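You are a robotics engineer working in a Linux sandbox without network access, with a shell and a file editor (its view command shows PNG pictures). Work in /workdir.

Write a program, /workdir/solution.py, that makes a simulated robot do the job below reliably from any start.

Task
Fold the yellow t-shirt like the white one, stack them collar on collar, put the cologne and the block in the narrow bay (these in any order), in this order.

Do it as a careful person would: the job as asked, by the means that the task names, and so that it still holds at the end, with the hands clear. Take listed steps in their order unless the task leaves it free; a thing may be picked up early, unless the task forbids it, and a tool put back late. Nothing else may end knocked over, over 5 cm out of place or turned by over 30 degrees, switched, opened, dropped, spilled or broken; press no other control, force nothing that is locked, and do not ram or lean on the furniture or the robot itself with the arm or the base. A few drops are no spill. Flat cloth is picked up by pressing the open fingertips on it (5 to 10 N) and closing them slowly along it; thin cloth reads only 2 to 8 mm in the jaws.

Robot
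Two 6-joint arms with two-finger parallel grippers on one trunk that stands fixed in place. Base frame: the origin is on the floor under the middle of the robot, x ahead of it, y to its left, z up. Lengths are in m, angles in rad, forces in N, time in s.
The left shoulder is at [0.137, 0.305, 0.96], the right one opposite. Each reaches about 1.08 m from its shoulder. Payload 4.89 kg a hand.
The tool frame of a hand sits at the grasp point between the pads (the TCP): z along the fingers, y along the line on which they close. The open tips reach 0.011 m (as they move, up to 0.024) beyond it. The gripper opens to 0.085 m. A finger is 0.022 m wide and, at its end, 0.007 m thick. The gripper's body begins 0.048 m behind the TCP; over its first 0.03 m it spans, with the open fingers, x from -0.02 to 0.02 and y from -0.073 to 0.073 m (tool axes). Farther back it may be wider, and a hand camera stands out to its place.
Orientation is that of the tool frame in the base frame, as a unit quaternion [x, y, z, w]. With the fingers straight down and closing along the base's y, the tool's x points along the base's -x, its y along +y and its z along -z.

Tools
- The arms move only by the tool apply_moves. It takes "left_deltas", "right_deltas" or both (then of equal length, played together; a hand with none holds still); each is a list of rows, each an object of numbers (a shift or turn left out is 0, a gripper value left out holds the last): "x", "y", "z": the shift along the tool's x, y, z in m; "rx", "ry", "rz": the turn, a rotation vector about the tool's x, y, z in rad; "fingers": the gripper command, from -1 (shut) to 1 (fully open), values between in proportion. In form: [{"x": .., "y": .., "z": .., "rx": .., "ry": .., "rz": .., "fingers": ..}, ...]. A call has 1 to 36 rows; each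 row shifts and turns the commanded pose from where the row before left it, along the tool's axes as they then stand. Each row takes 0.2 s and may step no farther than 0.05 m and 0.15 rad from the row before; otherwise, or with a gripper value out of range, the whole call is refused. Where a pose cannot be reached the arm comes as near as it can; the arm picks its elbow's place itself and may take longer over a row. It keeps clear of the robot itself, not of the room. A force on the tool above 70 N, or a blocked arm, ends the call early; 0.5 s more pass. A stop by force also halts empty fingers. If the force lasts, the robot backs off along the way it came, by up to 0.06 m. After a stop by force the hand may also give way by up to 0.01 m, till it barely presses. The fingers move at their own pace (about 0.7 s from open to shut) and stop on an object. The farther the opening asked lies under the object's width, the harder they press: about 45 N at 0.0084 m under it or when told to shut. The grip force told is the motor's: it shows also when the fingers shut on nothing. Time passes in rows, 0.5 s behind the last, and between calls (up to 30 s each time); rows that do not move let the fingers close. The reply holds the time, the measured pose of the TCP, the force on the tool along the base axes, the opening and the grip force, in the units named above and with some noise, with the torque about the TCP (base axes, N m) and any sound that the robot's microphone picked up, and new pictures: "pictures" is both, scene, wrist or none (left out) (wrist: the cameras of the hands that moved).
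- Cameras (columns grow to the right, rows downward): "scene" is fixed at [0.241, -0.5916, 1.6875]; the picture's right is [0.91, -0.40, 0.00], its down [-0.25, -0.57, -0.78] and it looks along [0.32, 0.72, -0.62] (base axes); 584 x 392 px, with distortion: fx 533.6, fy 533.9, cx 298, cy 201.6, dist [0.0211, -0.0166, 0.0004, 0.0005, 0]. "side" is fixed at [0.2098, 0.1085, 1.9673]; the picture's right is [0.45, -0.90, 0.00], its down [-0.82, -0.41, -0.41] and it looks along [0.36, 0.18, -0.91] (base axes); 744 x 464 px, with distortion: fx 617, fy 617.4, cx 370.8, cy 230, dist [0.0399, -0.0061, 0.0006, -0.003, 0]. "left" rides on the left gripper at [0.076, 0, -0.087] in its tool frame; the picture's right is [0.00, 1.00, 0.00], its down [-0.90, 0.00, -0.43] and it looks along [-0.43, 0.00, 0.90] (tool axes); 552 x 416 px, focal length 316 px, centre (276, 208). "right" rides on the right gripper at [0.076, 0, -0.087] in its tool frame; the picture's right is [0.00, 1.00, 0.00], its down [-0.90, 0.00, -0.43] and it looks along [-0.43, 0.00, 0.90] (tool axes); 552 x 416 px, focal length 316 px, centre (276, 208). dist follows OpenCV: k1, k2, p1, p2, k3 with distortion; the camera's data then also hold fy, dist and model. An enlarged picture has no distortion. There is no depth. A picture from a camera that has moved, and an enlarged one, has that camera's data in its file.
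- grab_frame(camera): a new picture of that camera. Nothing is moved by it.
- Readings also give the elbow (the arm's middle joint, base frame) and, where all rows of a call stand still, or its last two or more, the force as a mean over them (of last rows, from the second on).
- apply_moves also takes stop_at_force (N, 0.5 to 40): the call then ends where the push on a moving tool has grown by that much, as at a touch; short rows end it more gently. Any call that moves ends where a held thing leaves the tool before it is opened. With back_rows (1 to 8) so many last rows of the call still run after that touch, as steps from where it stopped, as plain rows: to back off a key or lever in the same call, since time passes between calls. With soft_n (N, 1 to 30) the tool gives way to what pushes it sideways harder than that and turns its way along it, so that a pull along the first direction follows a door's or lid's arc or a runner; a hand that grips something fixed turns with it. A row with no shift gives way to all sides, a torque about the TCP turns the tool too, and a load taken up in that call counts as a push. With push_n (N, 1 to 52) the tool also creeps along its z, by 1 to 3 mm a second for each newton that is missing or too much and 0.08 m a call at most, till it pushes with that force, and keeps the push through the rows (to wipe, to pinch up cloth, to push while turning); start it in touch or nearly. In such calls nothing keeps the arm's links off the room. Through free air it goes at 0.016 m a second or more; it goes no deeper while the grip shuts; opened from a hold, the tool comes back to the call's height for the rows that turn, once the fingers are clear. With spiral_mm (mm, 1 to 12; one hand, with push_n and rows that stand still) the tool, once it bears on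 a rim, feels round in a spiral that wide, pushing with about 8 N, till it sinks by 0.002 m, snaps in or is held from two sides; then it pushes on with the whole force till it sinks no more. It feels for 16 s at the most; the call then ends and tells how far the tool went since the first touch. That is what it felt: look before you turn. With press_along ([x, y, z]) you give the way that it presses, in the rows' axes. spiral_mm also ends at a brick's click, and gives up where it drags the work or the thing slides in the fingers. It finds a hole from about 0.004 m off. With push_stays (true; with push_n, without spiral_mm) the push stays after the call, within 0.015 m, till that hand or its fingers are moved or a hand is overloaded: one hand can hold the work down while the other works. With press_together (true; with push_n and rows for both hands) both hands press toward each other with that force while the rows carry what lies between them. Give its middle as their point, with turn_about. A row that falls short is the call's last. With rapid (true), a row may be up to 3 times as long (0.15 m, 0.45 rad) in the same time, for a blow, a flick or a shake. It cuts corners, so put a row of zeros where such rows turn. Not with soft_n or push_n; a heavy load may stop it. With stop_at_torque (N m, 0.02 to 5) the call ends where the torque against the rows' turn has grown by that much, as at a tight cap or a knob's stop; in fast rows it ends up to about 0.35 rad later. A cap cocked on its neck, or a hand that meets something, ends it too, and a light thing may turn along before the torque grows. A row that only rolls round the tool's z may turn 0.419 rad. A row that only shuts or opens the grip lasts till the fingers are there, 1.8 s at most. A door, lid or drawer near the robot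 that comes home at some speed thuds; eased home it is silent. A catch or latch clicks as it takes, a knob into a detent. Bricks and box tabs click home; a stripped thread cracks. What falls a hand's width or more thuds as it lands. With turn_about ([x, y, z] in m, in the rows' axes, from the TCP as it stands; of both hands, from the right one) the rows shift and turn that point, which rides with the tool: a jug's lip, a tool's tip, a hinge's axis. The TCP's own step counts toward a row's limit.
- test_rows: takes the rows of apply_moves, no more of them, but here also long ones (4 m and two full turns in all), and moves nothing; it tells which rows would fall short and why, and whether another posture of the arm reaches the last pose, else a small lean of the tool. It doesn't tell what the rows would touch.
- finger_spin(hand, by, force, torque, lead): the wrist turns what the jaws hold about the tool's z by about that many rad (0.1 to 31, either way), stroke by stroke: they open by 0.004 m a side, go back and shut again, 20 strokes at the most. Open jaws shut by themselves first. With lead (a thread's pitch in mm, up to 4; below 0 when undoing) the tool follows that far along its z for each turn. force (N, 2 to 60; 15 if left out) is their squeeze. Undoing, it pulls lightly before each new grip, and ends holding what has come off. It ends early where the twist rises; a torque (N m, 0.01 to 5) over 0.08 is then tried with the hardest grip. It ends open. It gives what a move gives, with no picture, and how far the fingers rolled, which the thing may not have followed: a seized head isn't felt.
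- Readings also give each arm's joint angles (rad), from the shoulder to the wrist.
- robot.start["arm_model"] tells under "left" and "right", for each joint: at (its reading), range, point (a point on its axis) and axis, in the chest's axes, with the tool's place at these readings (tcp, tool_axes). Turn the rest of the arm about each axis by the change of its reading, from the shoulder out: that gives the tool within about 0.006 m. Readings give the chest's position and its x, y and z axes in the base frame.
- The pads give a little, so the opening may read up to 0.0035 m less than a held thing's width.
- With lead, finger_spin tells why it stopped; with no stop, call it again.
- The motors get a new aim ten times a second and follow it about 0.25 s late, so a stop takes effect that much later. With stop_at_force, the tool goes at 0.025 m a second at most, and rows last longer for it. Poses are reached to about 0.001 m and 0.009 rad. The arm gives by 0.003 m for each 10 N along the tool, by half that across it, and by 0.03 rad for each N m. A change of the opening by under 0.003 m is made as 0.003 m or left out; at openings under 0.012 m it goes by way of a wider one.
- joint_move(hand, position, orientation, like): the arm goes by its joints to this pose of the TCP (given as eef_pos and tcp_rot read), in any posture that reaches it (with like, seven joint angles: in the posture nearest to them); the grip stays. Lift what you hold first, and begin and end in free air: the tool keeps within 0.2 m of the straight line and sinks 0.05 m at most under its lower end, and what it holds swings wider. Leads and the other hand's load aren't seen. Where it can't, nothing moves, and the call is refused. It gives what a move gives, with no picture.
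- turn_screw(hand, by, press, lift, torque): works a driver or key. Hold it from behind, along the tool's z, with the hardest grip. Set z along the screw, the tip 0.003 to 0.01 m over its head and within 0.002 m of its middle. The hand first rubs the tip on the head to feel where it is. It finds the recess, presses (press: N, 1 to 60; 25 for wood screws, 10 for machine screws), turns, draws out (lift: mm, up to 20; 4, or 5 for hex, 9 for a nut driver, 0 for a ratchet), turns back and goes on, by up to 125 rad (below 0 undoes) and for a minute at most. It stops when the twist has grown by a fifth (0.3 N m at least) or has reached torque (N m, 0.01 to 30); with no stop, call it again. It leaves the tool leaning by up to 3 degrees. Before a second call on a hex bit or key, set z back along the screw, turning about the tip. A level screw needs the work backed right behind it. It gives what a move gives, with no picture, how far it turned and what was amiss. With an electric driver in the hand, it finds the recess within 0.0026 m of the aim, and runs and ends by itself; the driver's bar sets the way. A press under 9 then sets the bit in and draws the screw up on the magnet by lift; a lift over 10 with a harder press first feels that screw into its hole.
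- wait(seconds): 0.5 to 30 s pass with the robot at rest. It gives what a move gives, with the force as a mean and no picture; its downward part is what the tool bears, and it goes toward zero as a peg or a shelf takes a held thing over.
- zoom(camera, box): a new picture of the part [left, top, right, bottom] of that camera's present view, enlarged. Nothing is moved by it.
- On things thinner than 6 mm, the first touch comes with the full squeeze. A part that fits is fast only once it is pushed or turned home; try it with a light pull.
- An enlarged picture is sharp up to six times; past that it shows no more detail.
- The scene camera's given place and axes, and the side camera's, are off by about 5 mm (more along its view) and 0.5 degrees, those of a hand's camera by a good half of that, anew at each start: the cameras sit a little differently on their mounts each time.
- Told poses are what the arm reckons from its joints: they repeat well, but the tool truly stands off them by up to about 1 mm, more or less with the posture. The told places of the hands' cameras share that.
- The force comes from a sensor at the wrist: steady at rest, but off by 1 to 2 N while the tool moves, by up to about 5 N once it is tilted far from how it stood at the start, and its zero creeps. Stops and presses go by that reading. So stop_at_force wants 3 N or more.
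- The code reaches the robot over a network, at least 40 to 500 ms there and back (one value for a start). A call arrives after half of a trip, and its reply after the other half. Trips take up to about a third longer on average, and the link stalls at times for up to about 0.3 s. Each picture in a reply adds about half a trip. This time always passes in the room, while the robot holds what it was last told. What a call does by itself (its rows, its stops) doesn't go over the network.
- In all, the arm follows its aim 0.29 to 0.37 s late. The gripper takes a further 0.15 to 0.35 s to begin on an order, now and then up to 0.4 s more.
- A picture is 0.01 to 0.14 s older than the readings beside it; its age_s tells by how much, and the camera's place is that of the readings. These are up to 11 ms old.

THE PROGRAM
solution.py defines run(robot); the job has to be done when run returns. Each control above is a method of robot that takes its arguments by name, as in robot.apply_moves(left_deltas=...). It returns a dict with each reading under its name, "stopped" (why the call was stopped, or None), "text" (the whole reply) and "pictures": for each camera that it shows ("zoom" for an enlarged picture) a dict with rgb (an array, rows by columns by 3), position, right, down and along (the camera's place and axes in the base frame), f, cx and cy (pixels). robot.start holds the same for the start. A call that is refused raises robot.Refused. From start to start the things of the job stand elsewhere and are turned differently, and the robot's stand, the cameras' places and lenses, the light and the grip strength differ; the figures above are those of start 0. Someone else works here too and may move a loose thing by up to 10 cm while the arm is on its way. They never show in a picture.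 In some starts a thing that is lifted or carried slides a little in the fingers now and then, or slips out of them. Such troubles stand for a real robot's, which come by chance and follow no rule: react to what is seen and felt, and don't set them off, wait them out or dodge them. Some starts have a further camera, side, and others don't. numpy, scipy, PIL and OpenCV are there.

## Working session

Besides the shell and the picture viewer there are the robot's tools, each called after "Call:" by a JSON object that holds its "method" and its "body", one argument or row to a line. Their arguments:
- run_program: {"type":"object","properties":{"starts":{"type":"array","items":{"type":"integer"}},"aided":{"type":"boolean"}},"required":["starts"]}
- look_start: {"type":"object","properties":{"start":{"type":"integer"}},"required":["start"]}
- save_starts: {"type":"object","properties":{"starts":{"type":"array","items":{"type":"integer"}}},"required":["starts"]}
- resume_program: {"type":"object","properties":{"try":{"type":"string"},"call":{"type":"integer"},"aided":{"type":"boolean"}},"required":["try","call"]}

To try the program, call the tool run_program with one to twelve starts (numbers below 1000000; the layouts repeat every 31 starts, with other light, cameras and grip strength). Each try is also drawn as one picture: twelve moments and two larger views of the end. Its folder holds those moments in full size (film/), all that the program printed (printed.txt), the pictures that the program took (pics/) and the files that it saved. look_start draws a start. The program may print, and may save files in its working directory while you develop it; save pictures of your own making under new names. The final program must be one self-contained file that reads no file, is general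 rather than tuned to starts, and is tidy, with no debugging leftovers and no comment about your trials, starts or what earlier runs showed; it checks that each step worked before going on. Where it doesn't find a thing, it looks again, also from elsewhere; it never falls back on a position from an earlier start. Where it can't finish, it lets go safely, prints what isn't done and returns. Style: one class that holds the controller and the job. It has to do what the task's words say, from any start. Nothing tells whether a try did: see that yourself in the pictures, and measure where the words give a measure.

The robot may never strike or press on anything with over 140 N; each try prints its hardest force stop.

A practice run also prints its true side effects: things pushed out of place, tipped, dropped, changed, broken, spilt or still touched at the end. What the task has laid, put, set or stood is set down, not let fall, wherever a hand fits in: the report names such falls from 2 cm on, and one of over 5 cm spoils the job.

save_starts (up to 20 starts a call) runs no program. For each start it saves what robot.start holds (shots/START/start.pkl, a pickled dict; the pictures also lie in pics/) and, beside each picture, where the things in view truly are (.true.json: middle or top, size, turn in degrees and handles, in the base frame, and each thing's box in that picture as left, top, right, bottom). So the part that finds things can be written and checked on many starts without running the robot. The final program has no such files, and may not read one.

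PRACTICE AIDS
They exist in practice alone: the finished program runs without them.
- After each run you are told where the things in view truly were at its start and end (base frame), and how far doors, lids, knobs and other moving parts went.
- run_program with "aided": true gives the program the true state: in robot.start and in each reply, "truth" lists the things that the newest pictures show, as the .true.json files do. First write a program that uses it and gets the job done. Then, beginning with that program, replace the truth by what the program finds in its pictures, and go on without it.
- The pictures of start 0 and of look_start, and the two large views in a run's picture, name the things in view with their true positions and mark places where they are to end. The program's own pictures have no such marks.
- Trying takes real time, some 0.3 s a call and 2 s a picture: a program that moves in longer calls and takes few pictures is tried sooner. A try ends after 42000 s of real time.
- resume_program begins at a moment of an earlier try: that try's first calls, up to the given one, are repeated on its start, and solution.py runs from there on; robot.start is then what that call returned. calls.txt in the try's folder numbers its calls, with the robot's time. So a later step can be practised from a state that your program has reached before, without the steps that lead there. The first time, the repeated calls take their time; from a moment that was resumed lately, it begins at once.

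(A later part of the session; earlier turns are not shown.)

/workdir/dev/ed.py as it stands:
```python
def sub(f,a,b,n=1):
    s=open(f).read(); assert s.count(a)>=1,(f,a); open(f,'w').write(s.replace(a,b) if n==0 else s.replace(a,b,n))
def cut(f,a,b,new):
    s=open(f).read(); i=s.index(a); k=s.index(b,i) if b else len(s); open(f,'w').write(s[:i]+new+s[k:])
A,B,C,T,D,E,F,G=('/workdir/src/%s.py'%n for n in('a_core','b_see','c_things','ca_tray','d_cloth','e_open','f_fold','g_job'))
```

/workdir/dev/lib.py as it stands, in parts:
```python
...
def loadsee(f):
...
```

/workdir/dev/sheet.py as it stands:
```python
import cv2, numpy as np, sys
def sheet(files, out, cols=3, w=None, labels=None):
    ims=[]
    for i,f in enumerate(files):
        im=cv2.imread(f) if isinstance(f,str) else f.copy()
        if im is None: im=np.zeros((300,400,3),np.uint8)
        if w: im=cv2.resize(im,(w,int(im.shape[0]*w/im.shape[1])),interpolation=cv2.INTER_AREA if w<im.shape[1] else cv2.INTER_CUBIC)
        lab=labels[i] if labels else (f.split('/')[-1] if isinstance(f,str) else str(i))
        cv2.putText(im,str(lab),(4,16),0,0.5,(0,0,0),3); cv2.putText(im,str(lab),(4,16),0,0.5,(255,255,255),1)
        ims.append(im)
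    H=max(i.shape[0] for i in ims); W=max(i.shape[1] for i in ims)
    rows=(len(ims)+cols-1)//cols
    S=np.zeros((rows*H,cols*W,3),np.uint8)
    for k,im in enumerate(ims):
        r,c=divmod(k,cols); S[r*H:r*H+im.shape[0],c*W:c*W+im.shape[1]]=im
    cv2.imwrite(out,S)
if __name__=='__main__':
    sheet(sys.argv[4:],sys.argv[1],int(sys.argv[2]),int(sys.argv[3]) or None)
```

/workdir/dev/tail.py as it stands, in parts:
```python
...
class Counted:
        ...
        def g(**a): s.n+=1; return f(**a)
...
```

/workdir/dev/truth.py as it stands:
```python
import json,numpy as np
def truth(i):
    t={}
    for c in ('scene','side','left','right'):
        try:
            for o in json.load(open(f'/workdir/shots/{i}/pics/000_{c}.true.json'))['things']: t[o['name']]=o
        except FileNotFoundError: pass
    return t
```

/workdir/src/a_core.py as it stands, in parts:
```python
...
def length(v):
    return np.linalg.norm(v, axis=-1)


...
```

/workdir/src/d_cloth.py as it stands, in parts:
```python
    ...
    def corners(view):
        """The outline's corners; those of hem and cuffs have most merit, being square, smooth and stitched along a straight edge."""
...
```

```bash
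cd /workdir; diff src_v18/d_cloth.py src/d_cloth.py; diff src_v18/e_open.py src/e_open.py; cd dev; python3 t_pairs.py heap
```

```text
46c46
<         stitch = ndimage.median_filter(groove, (11, 1), mode='wrap').max(1)
---
>         groove = ndimage.median_filter(groove, (11, 1), mode='wrap')
53c53
<         return dict(grid=grid, rgb=rgb, mask=mask, outline=outline, inward=inward, stitch=stitch, shade=shade, beyond=beyond,
---
>         return dict(grid=grid, rgb=rgb, mask=mask, outline=outline, inward=inward, groove=groove, shade=shade, beyond=beyond,
73,74c73,74
<         """The outline's convex corners, each with the way into the cloth and the stitching that leads up to it."""
<         outline, count = view['outline'], len(view['outline'])
---
>         """The outline's corners; those of hem and cuffs have most merit, being square, smooth and stitched along a straight edge."""
>         outline, steps = view['outline'], np.arange(1, 41)
77c77
<         found = []
---
>         creases, found = view['grid'][view['shade'] > 0.2], []
79,81c79,92
<             sides = [np.median(view['stitch'][(i + sign * np.arange(4, 20)) % count]) for sign in (-1, 1)]
<             found.append(dict(index=i, point=outline[i], inward=unit(back[i] + ahead[i]), turn=turn[i],
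<                               stitch=max(sides), edge=(back[i], ahead[i])[int(sides[1] > sides[0])]))
---
>             sides = []
>             for sign, edge in ((-1, back[i]), (1, ahead[i])):
>                 index = (i + sign * steps) % len(outline)
>                 points, groove = outline[index] - outline[index[4]], np.median(view['groove'][index[4:20]], 0)
>                 straight = np.cumprod(abs(points[4:] @ left_of(unit(points[17]))) < 0.004 + 0.00012 * steps[4:]).mean()
>                 row = 5 + groove[5:11].argmax()
>                 others = np.where(abs(np.arange(len(groove)) - row) > 3, groove, 0).max()
>                 goes_on = np.median(view['groove'][index[20:], row - 1:row + 2], 0).max()
>                 sides.append((np.clip(groove[row] / 0.06, 0, 1) * (0.35 + 0.65 * straight) + 5 * np.clip(goes_on, 0, 0.05) * straight
>                               - 8 * np.clip(others - 0.02, 0, 0.04), sign, edge))
>             stitching, _, edge = max(sides)
>             rough = min((length(creases - outline[i]) < 0.04).sum() / 150, 0.7)
>             found.append(dict(point=outline[i], place=outline[i] + 0.022 * unit(back[i] + ahead[i]), edge=edge,
>                               merit=stitching - 0.5 * abs(turn[i] - 1.65) - 0.7 * rough))
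99c110
<         outline, inward, marked = view['outline'], view['inward'], view['stitch'] > STITCH
---
>         outline, inward, marked = view['outline'], view['inward'], view['groove'].max(1) > STITCH
440c451
<         self.shirt_at = plan['cover'][-1]
---
>         self.shirt_at, self.let_go_at = plan['cover'][-1], [plan[hand][1] for hand in HANDS]
34,37c34,43
<         """Hang the shirt by two far-apart corners, stitched ones if they show, and lay it down."""
<         corners = self.corners(view)
<         if len(corners) < 2:
<             self.drag(view['outline'][0] + 0.022 * view['inward'][0], view['outline'][0] - 0.1 * view['inward'][0], 0.03)
---
>         """Hang the shirt by two promising corners, others than last time; if that keeps failing, by one alone."""
>         corners, failures = self.corners(view), len(list(itertools.takewhile('corners'.__eq__, self.holds[::-1])))
>         merits = [corner['merit'] + 1.5 * length(corner['point'] - self.shirt_at) + 0.1 * failures * np.sin(2.4 * self.moves * (i + 1))
>                   - 0.4 * bool(failures) * any(length(corner['place'] - place) < 0.05 for place in self.let_go_at)
>                   for i, corner in enumerate(corners)]
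>         pairs = [(merits[i] + merits[k] + 3 * min(apart, 0.3), i, k) for i, k in itertools.combinations(range(len(corners)), 2)
>                  for apart in [length(corners[i]['place'] - corners[k]['place'])] if apart > 0.125]
>         if failures >= 3 or not pairs:
>             self.holds.append('one corner')
>             self.draw_out(view)
39,42c45
<         missed = 0.012 * np.sin(2.4 * self.moves * np.arange(1, len(corners) + 1)) * ('corners' in self.holds[-1:])
<         pair = [corners[i] for i in max(itertools.combinations(range(len(corners)), 2), key=lambda pair: length(
<             corners[pair[0]]['point'] - corners[pair[1]]['point']) + sum(3 * (min(corners[i]['stitch'], 0.085) + missed[i]) for i in pair))]
<         places = [corner['point'] + 0.022 * corner['inward'] for corner in pair]
---
>         places, edges = zip(*((corners[i]['place'], corners[i]['edge']) for i in max(pairs)[1:]))
45,46c48
<         return self.hang_by(view, places, [corner['edge'] for corner in pair], CORNER_HOLD,
<                             (np.mean(places, 0) - self.shirt_at) * (-1 if flip else 1), 0.016)
---
>         return self.hang_by(view, places, edges, CORNER_HOLD, (np.mean(places, 0) - self.shirt_at) * (-1 if flip else 1), 0.016)
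93,94c95,96
<         usable = dict(shoulders=self.shortfall(view, fit, 'collar', 'shoulder') < 0.07,
<                       hem=min(fit['in_place']['hem', side] for side in (1, -1)) >= 0.6)
---
>         usable = dict(shoulders=fit['score'] > 0.21 and self.shortfall(view, fit, 'collar', 'shoulder') < 0.07,
>                       hem=fit['score'] > 0.26 and min(fit['in_place']['hem', side] for side in (1, -1)) >= 0.6)
96c98
<         hold = next((hold for hold in choices if fit['score'] > 0.25 and usable[hold] and self.holds[-2:] != [hold] * 2), 'corners')
---
>         hold = next((hold for hold in choices if usable[hold] and self.holds[-2:] != [hold] * 2), 'corners')
```

View /workdir/view/a.png

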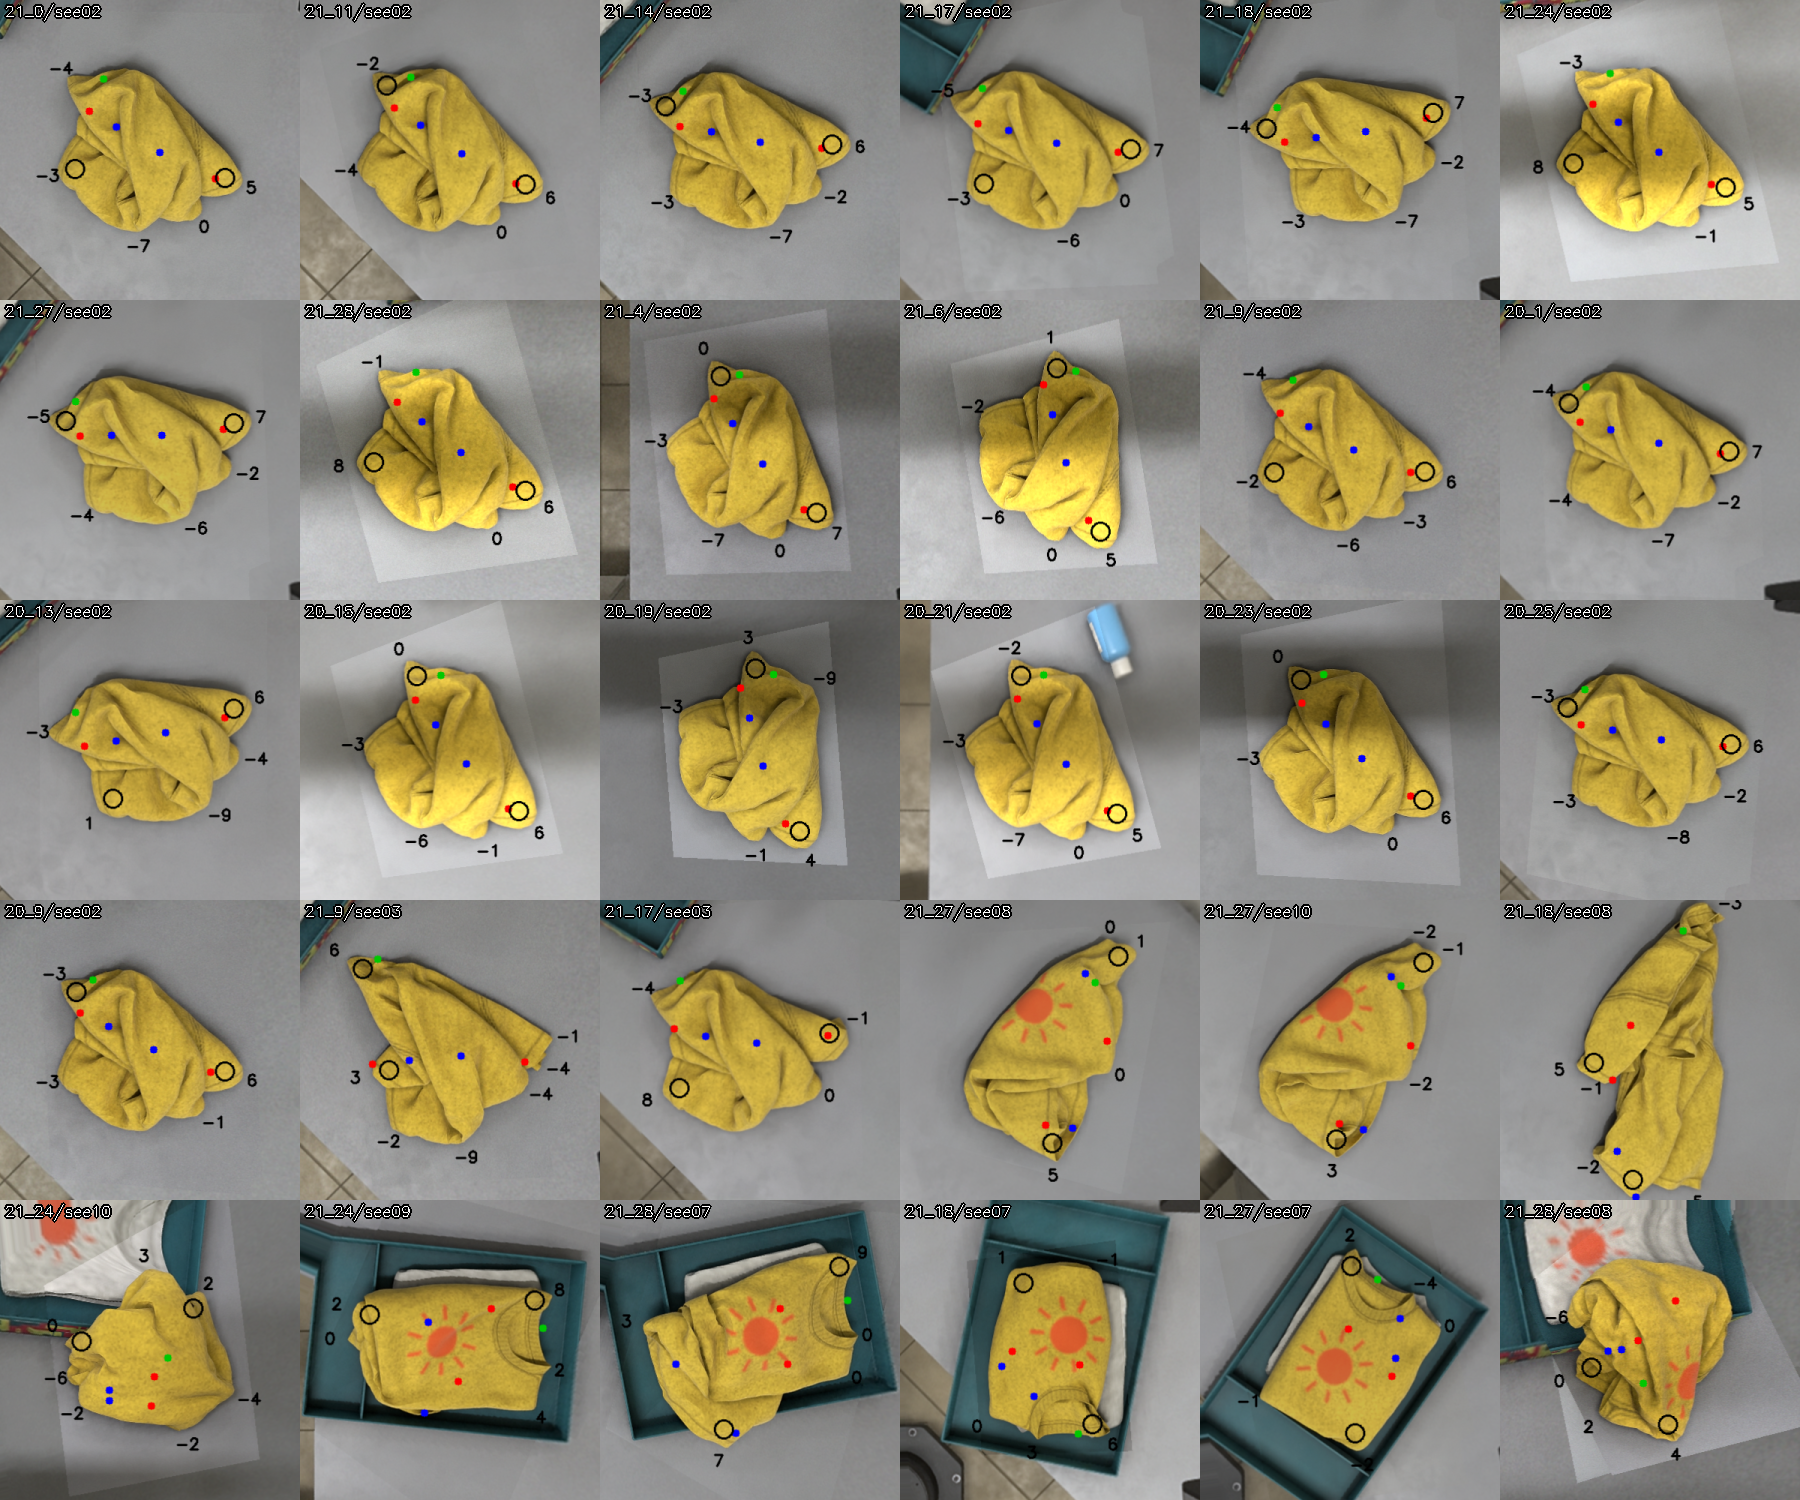

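```bash
cd /workdir/dev; cat > t_groove.py <<'E'
from lib import *
for f in sorted(glob.glob('/workdir/runs/021*/see02.pkl'))[:7]:
    j,v,d=loadsee(f); T=d['truth']; print(f)
    outline=v['outline']; steps=np.arange(1,41)
    for c in j.corners(v):
        i=length(outline-c['point']).argmin()
        tag='collar' if length(c['point']-np.array(T['neck'][:2]))<0.06 else 'cuff' if min(length(c['point']-np.array(p[:2])) for p in T['own_corners'][2:])<0.045 else ''
        for sign in(-1,1):
            idx=(i+sign*steps)%len(outline); g=np.median(v['groove'][idx[4:20]],0)
            if g.max()>0.035: print('  %-6s m%5.2f'%(tag,c['merit']),sign,(g*100).round().astype(int),(np.median(v['groove'][idx[20:]],0)*100).round().astype(int))
E
python3 t_groove.py
```

```text
/workdir/runs/021_start0/see02.pkl
         m-0.33 -1 [12 13 13 11 -5 -5  0  0  0 -2 -2  0 -1 -1] [-3 -1  0  0 -1 -3 -1  3  3  3  2 -3 -3 -3]
  cuff   m 0.57 -1 [-3 -3 -5  4 13 13 13  6 -4 -5 -4 -3  0  0] [-3 -2 -2  0  0  0  0  0 -1  0  0 -1 -1 -2]
/workdir/runs/021_start11/see02.pkl
         m-0.44 -1 [-2 12 12 13 10 -6 -7 -2 -1 -1 -2 -2  0  0] [-4 -2  1  1 -2 -3 -5  1  3  3  3  1 -4 -9]
  cuff   m 0.68 -1 [-2 -2 -2 -2  3 13 13 11  3 -3 -6 -2 -1 -1] [-4 -1  0  0  0  0  0 -1 -1 -1  0  1  1  0]
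/workdir/runs/021_start14/see02.pkl
         m-0.39 -1 [ 0 15 16 16 15  0 -7 -1 -1 -1 -1 -3 -2 -2] [-4 -3  1  1 -1 -1 -3 -1  0  2  2  2 -3 -7]
  cuff   m 0.66 -1 [-6 -5  2 12 13 13 10 -2 -8 -2 -1  1  2  2] [-3 -2 -2  0  0  0 -1 -1 -1 -1  0 -2 -1 -2]
/workdir/runs/021_start17/see02.pkl
         m-0.36 -1 [11 13 13  3 -6 -2 -1 -1 -1 -2 -1 -1 -1 -2] [ 0  0  0 -1 -2 -2  0  2  2  2  1 -3 -3 -3]
  cuff   m 0.71 -1 [-3 -3 -4  1  9 11 11  9 -1 -6 -4 -3 -2 -2] [-3 -2 -2 -3 -2 -2 -2 -2 -1 -1 -1  0  0 -2]
/workdir/runs/021_start18/see02.pkl
         m-0.37 -1 [14 15 11 -4 -3 -1 -1 -1 -2 -1  0  0 -1 -2] [ 0  1  1 -2 -3 -2  1  3  3  2 -1 -3 -2 -2]
  cuff   m 0.72 -1 [-3 -3 -4  2 12 13 13 11 -2 -8 -4 -3 -2 -2] [-7 -3 -5 -5 -4 -4 -3 -2 -1 -1 -1 -1 -2 -3]
/workdir/runs/021_start24/see02.pkl
         m 0.89 -1 [-9 -9  4 17 18 18 12 -4 -9 -3 -1  1  1 -1] [-8 -4 -4  5  5  5  2 -1 -8  0  1  2  2  1]
  cuff   m 0.59 -1 [-3 -3 -4 -4  8 13 14 13  4 -4 -4 -2 -2 -2] [-2  0  0  0  0 -1 -1 -1  1 -1 -1  0 -1 -1]
/workdir/runs/021_start27/see02.pkl
         m-0.45 -1 [12 13 13  2 -4 -1 -1 -1 -1 -2 -1 -1 -1 -2] [ 0  0  0 -2 -3 -2  0  2  2  2 -1 -3 -2 -2]
  cuff   m 0.72 -1 [-2 -2 -6  5 12 12 12  6 -4 -6 -3 -3  0 -1] [-4 -4 -4 -4 -3 -2 -1 -1 -1 -1 -1 -2 -2 -2]
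```

```bash
cd /workdir/dev; python3 - <<'E'
from ed import *
sub(D,"row = 5 + groove[5:11].argmax()","row = 1 + groove[1:11].argmax()")
E
python3 t_pairs.py heap; cp ../view/a.png ../view/b.png; python3 t_pairs.py 0
```

```text
(no output)
```

View /workdir/view/b.png

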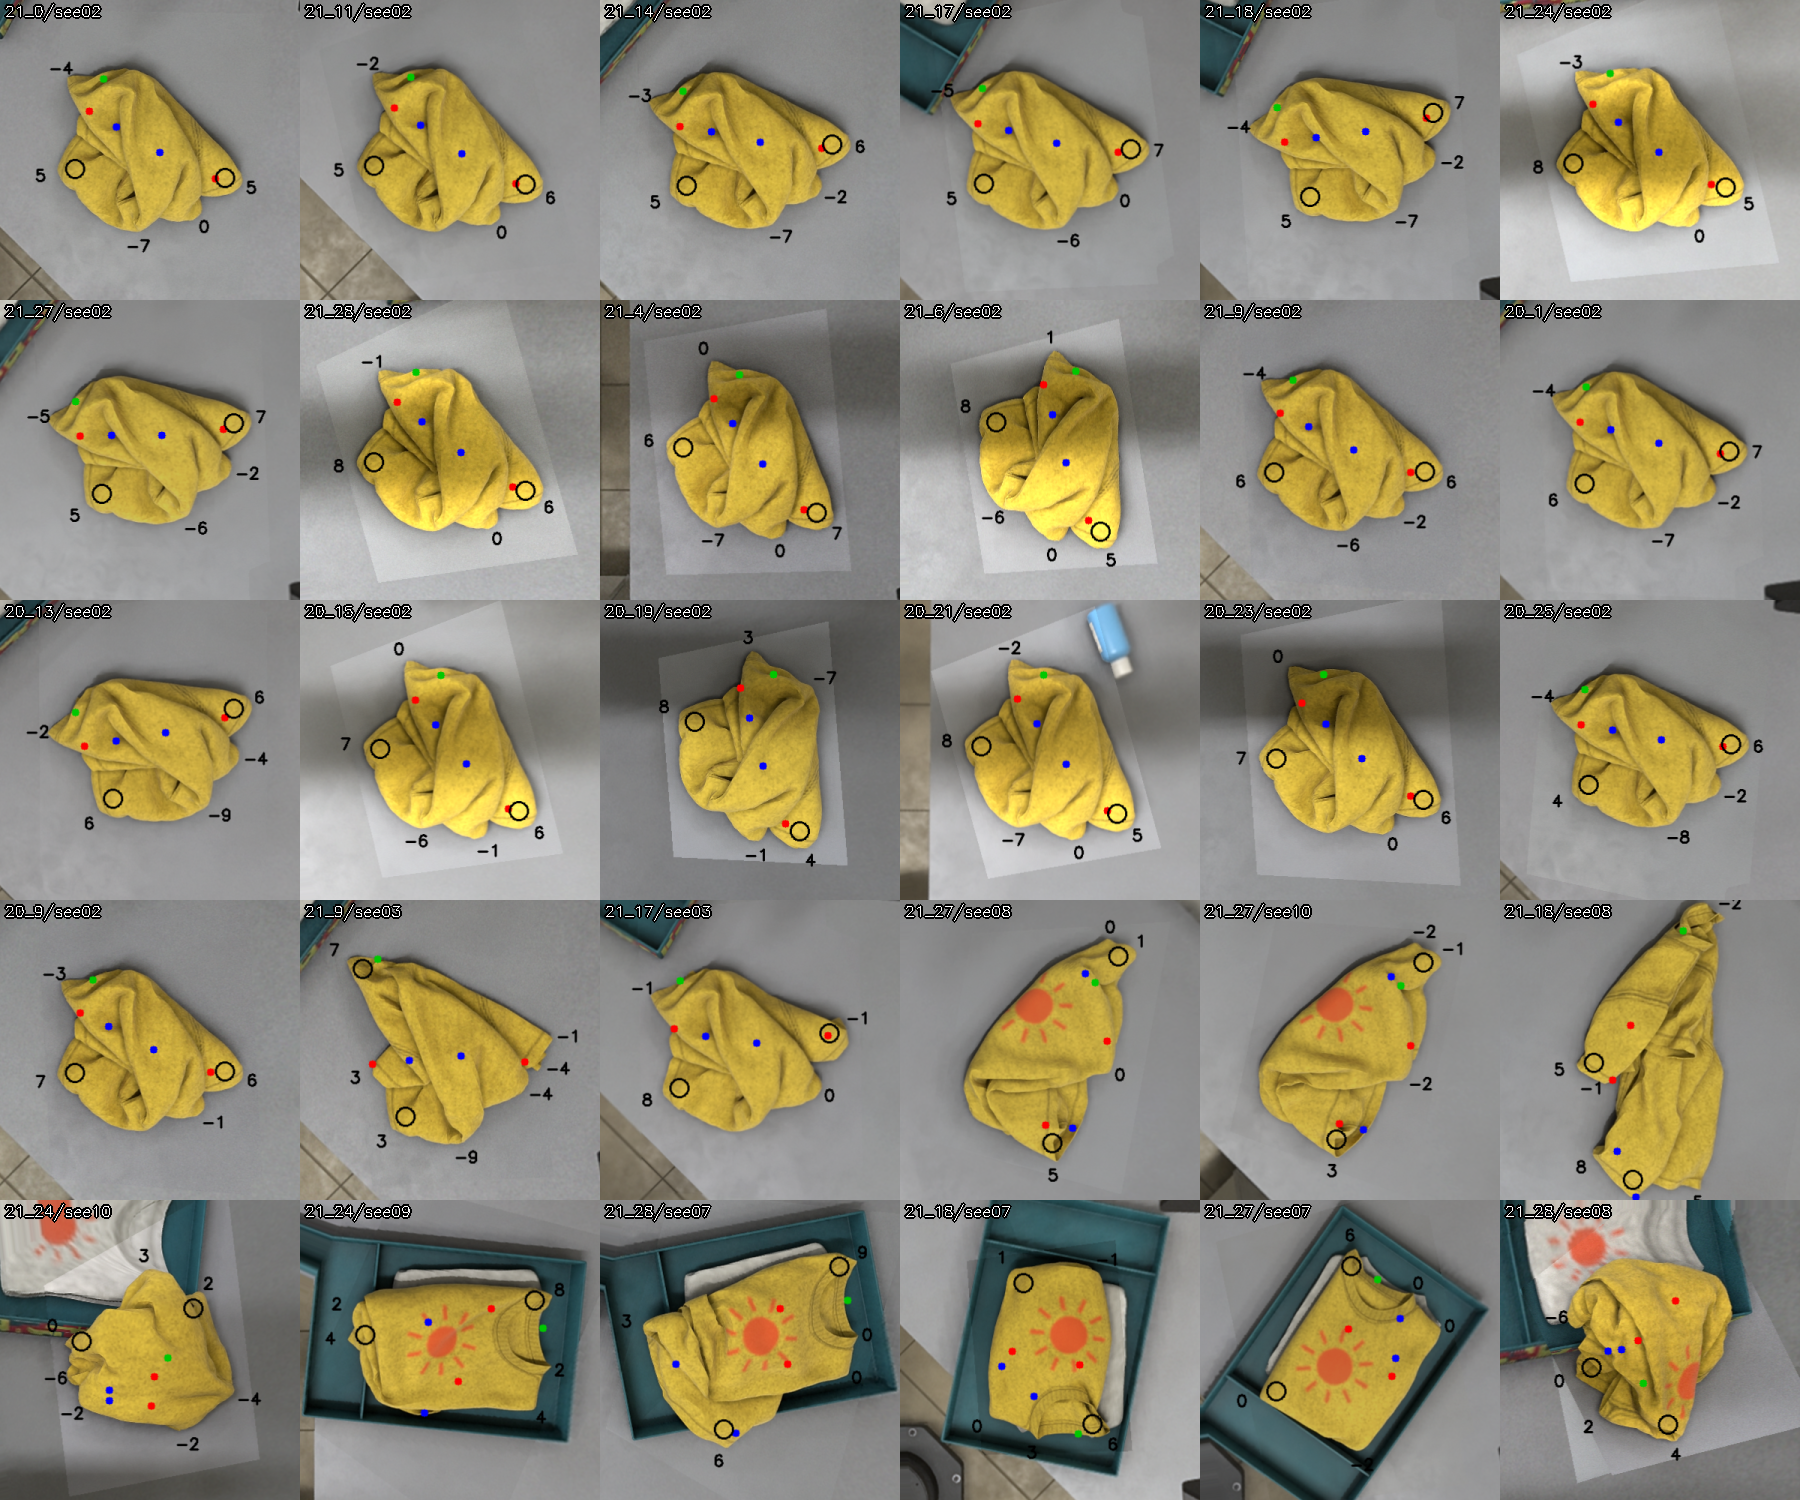

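View /workdir/view/a.png

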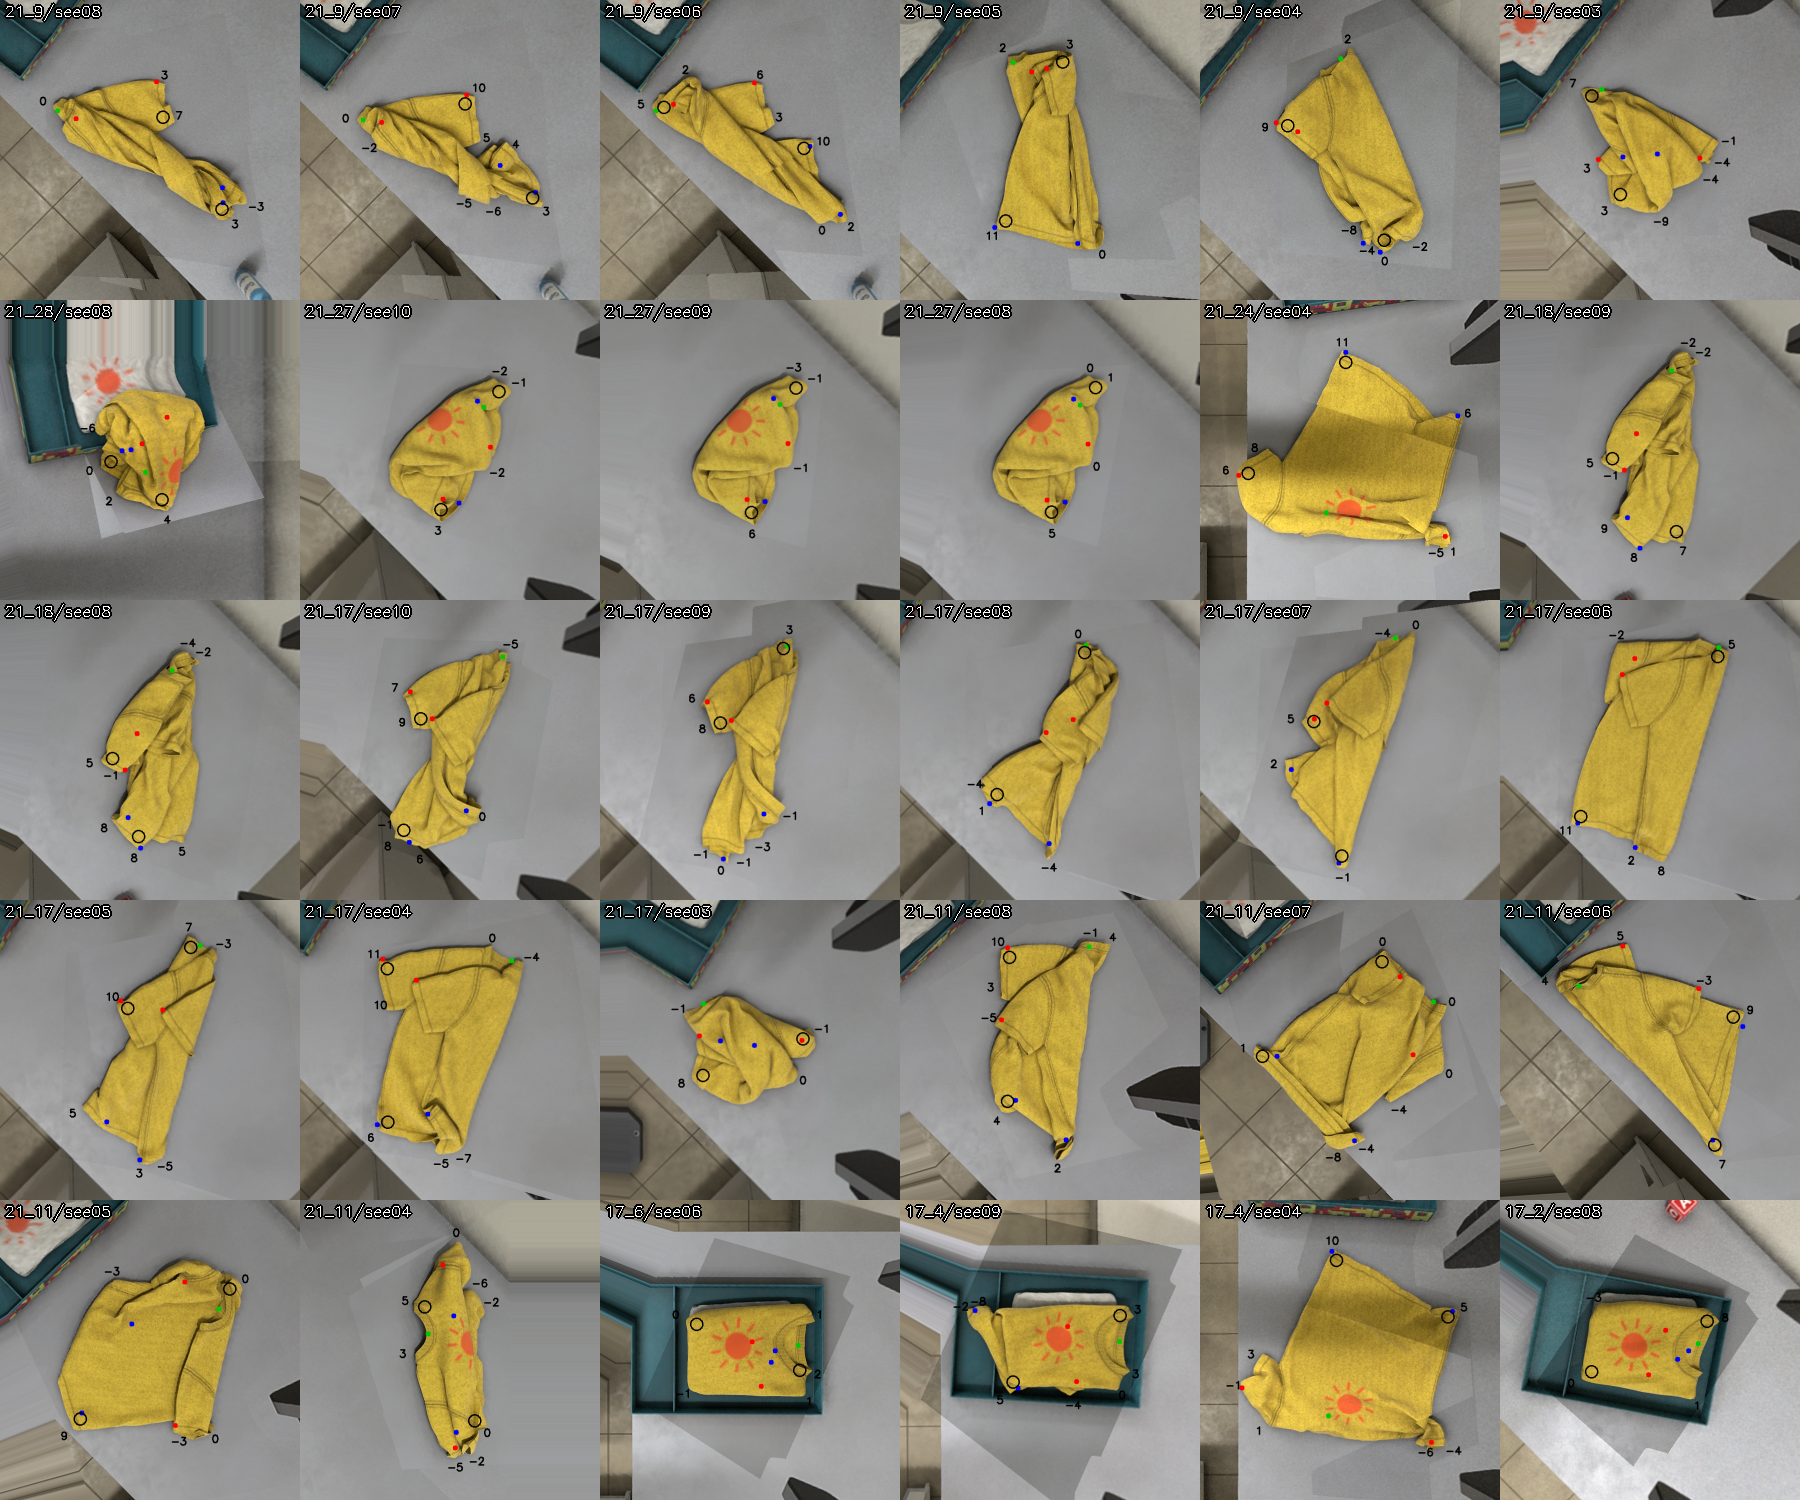

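```bash
cd /workdir/runs; grep -n -B6 -A3 "STOP\|FELL" 021_start27/log.txt | cut -c1-260 | head -70; echo ======; grep -n -B3 -A2 "STOP\|FELL" 021_start0/log.txt | cut -c1-260 | head -40; echo; grep -h "STOP\|FELL\|TEXT" 021*/log.txt | cut -c12-120 | sed 's/[0-9.]\+/N/g' | sort | uniq -c | sort -rn | head -20
```

```text
47-  409|2542   fit flat 0.17 u
48-  409|2542 hanging the shirt by two corners
49-  429|2778   pinch l z8 t0.0 w3 F2 r z9 t0.4 w4 F3
50-  434|2880 the shirt hangs 0.30 m wide
51-  442|3008 stopping: real time is up
52-  442|3008   widths 39.6 40.7 z 0.09 0.10
53:  444|3017 STOP stopped in row 12 (right hand): the force on the tool passed its limit at 90 N (the readings are from after the stop) (hand on the w 76 40
54:  448|3018 STOP stopped (right hand): the force on the tool passed its limit at 89 N (the readings are from after the stop) (hand on the other arm w 76 40
55:  454|3022 FELL SHORT right now [ 0.407 -0.416  1.068 -0.024 -0.044 -0.021  0.085] want [ 0.42  -0.42   1.04  -0.     0.     0.     0.085]
56-  455|3023 not done: fold the yellow t-shirt and stack it on the white one; leave the tray in its place; put the cologne into the bay; put the block into the bay
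======
38-  330|2030   order -1 side -1
39-  330|2030 folding the sides under and laying the shirt on the white one
40-  347|2239   pinch l z5 t0.0 w4 F2 r z8 t0.3 w4 F4
41:  376|2720 FELL SHORT right now [0.432 0.533 0.911 0.464 0.194 0.489 0.085] want [ 0.42  -0.42   1.04   0.     0.     0.     0.085]
42-  382|2726   see08 area 0.0376 (0.26, 0.805) call 144
43-  385|2728   folded: edges 1.25 size 1.11 jutting 0.23 middle 1.06 collar 0.19 chest 0.00

      1 STOP stopped in row N (right hand): the force on the tool passed its limit at N N (the readings are from af
      1 STOP stopped in row N (left hand): the held thing left the tool; the commanded pose is now the measured one 
      1 STOP stopped (right hand): the force on the tool passed its limit at N N (the readings are from after the st
      1 FELL SHORT right now [N N N N N N N] want [ N  -N   N   N     N     N
      1 FELL SHORT right now [ N -N  N -N -N -N  N] want [ N  -N   N  -N     N
      1 FELL SHORT left now [ N  N  N -N  N -N  N   ] want [ N  -N  N -N  N
      1 FELL SHORT left now [ N  -N  N -N   N -N  N   ] want [ N -N  N  -N  N
      1 FELL SHORT left now [ N   N  N -N  N -N  N   ] want [ N  N   N -N -N 
      1 FELL SHORT left now [ N   N  N -N  N -N  N   ] want [ N  -N  N -N  N
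```

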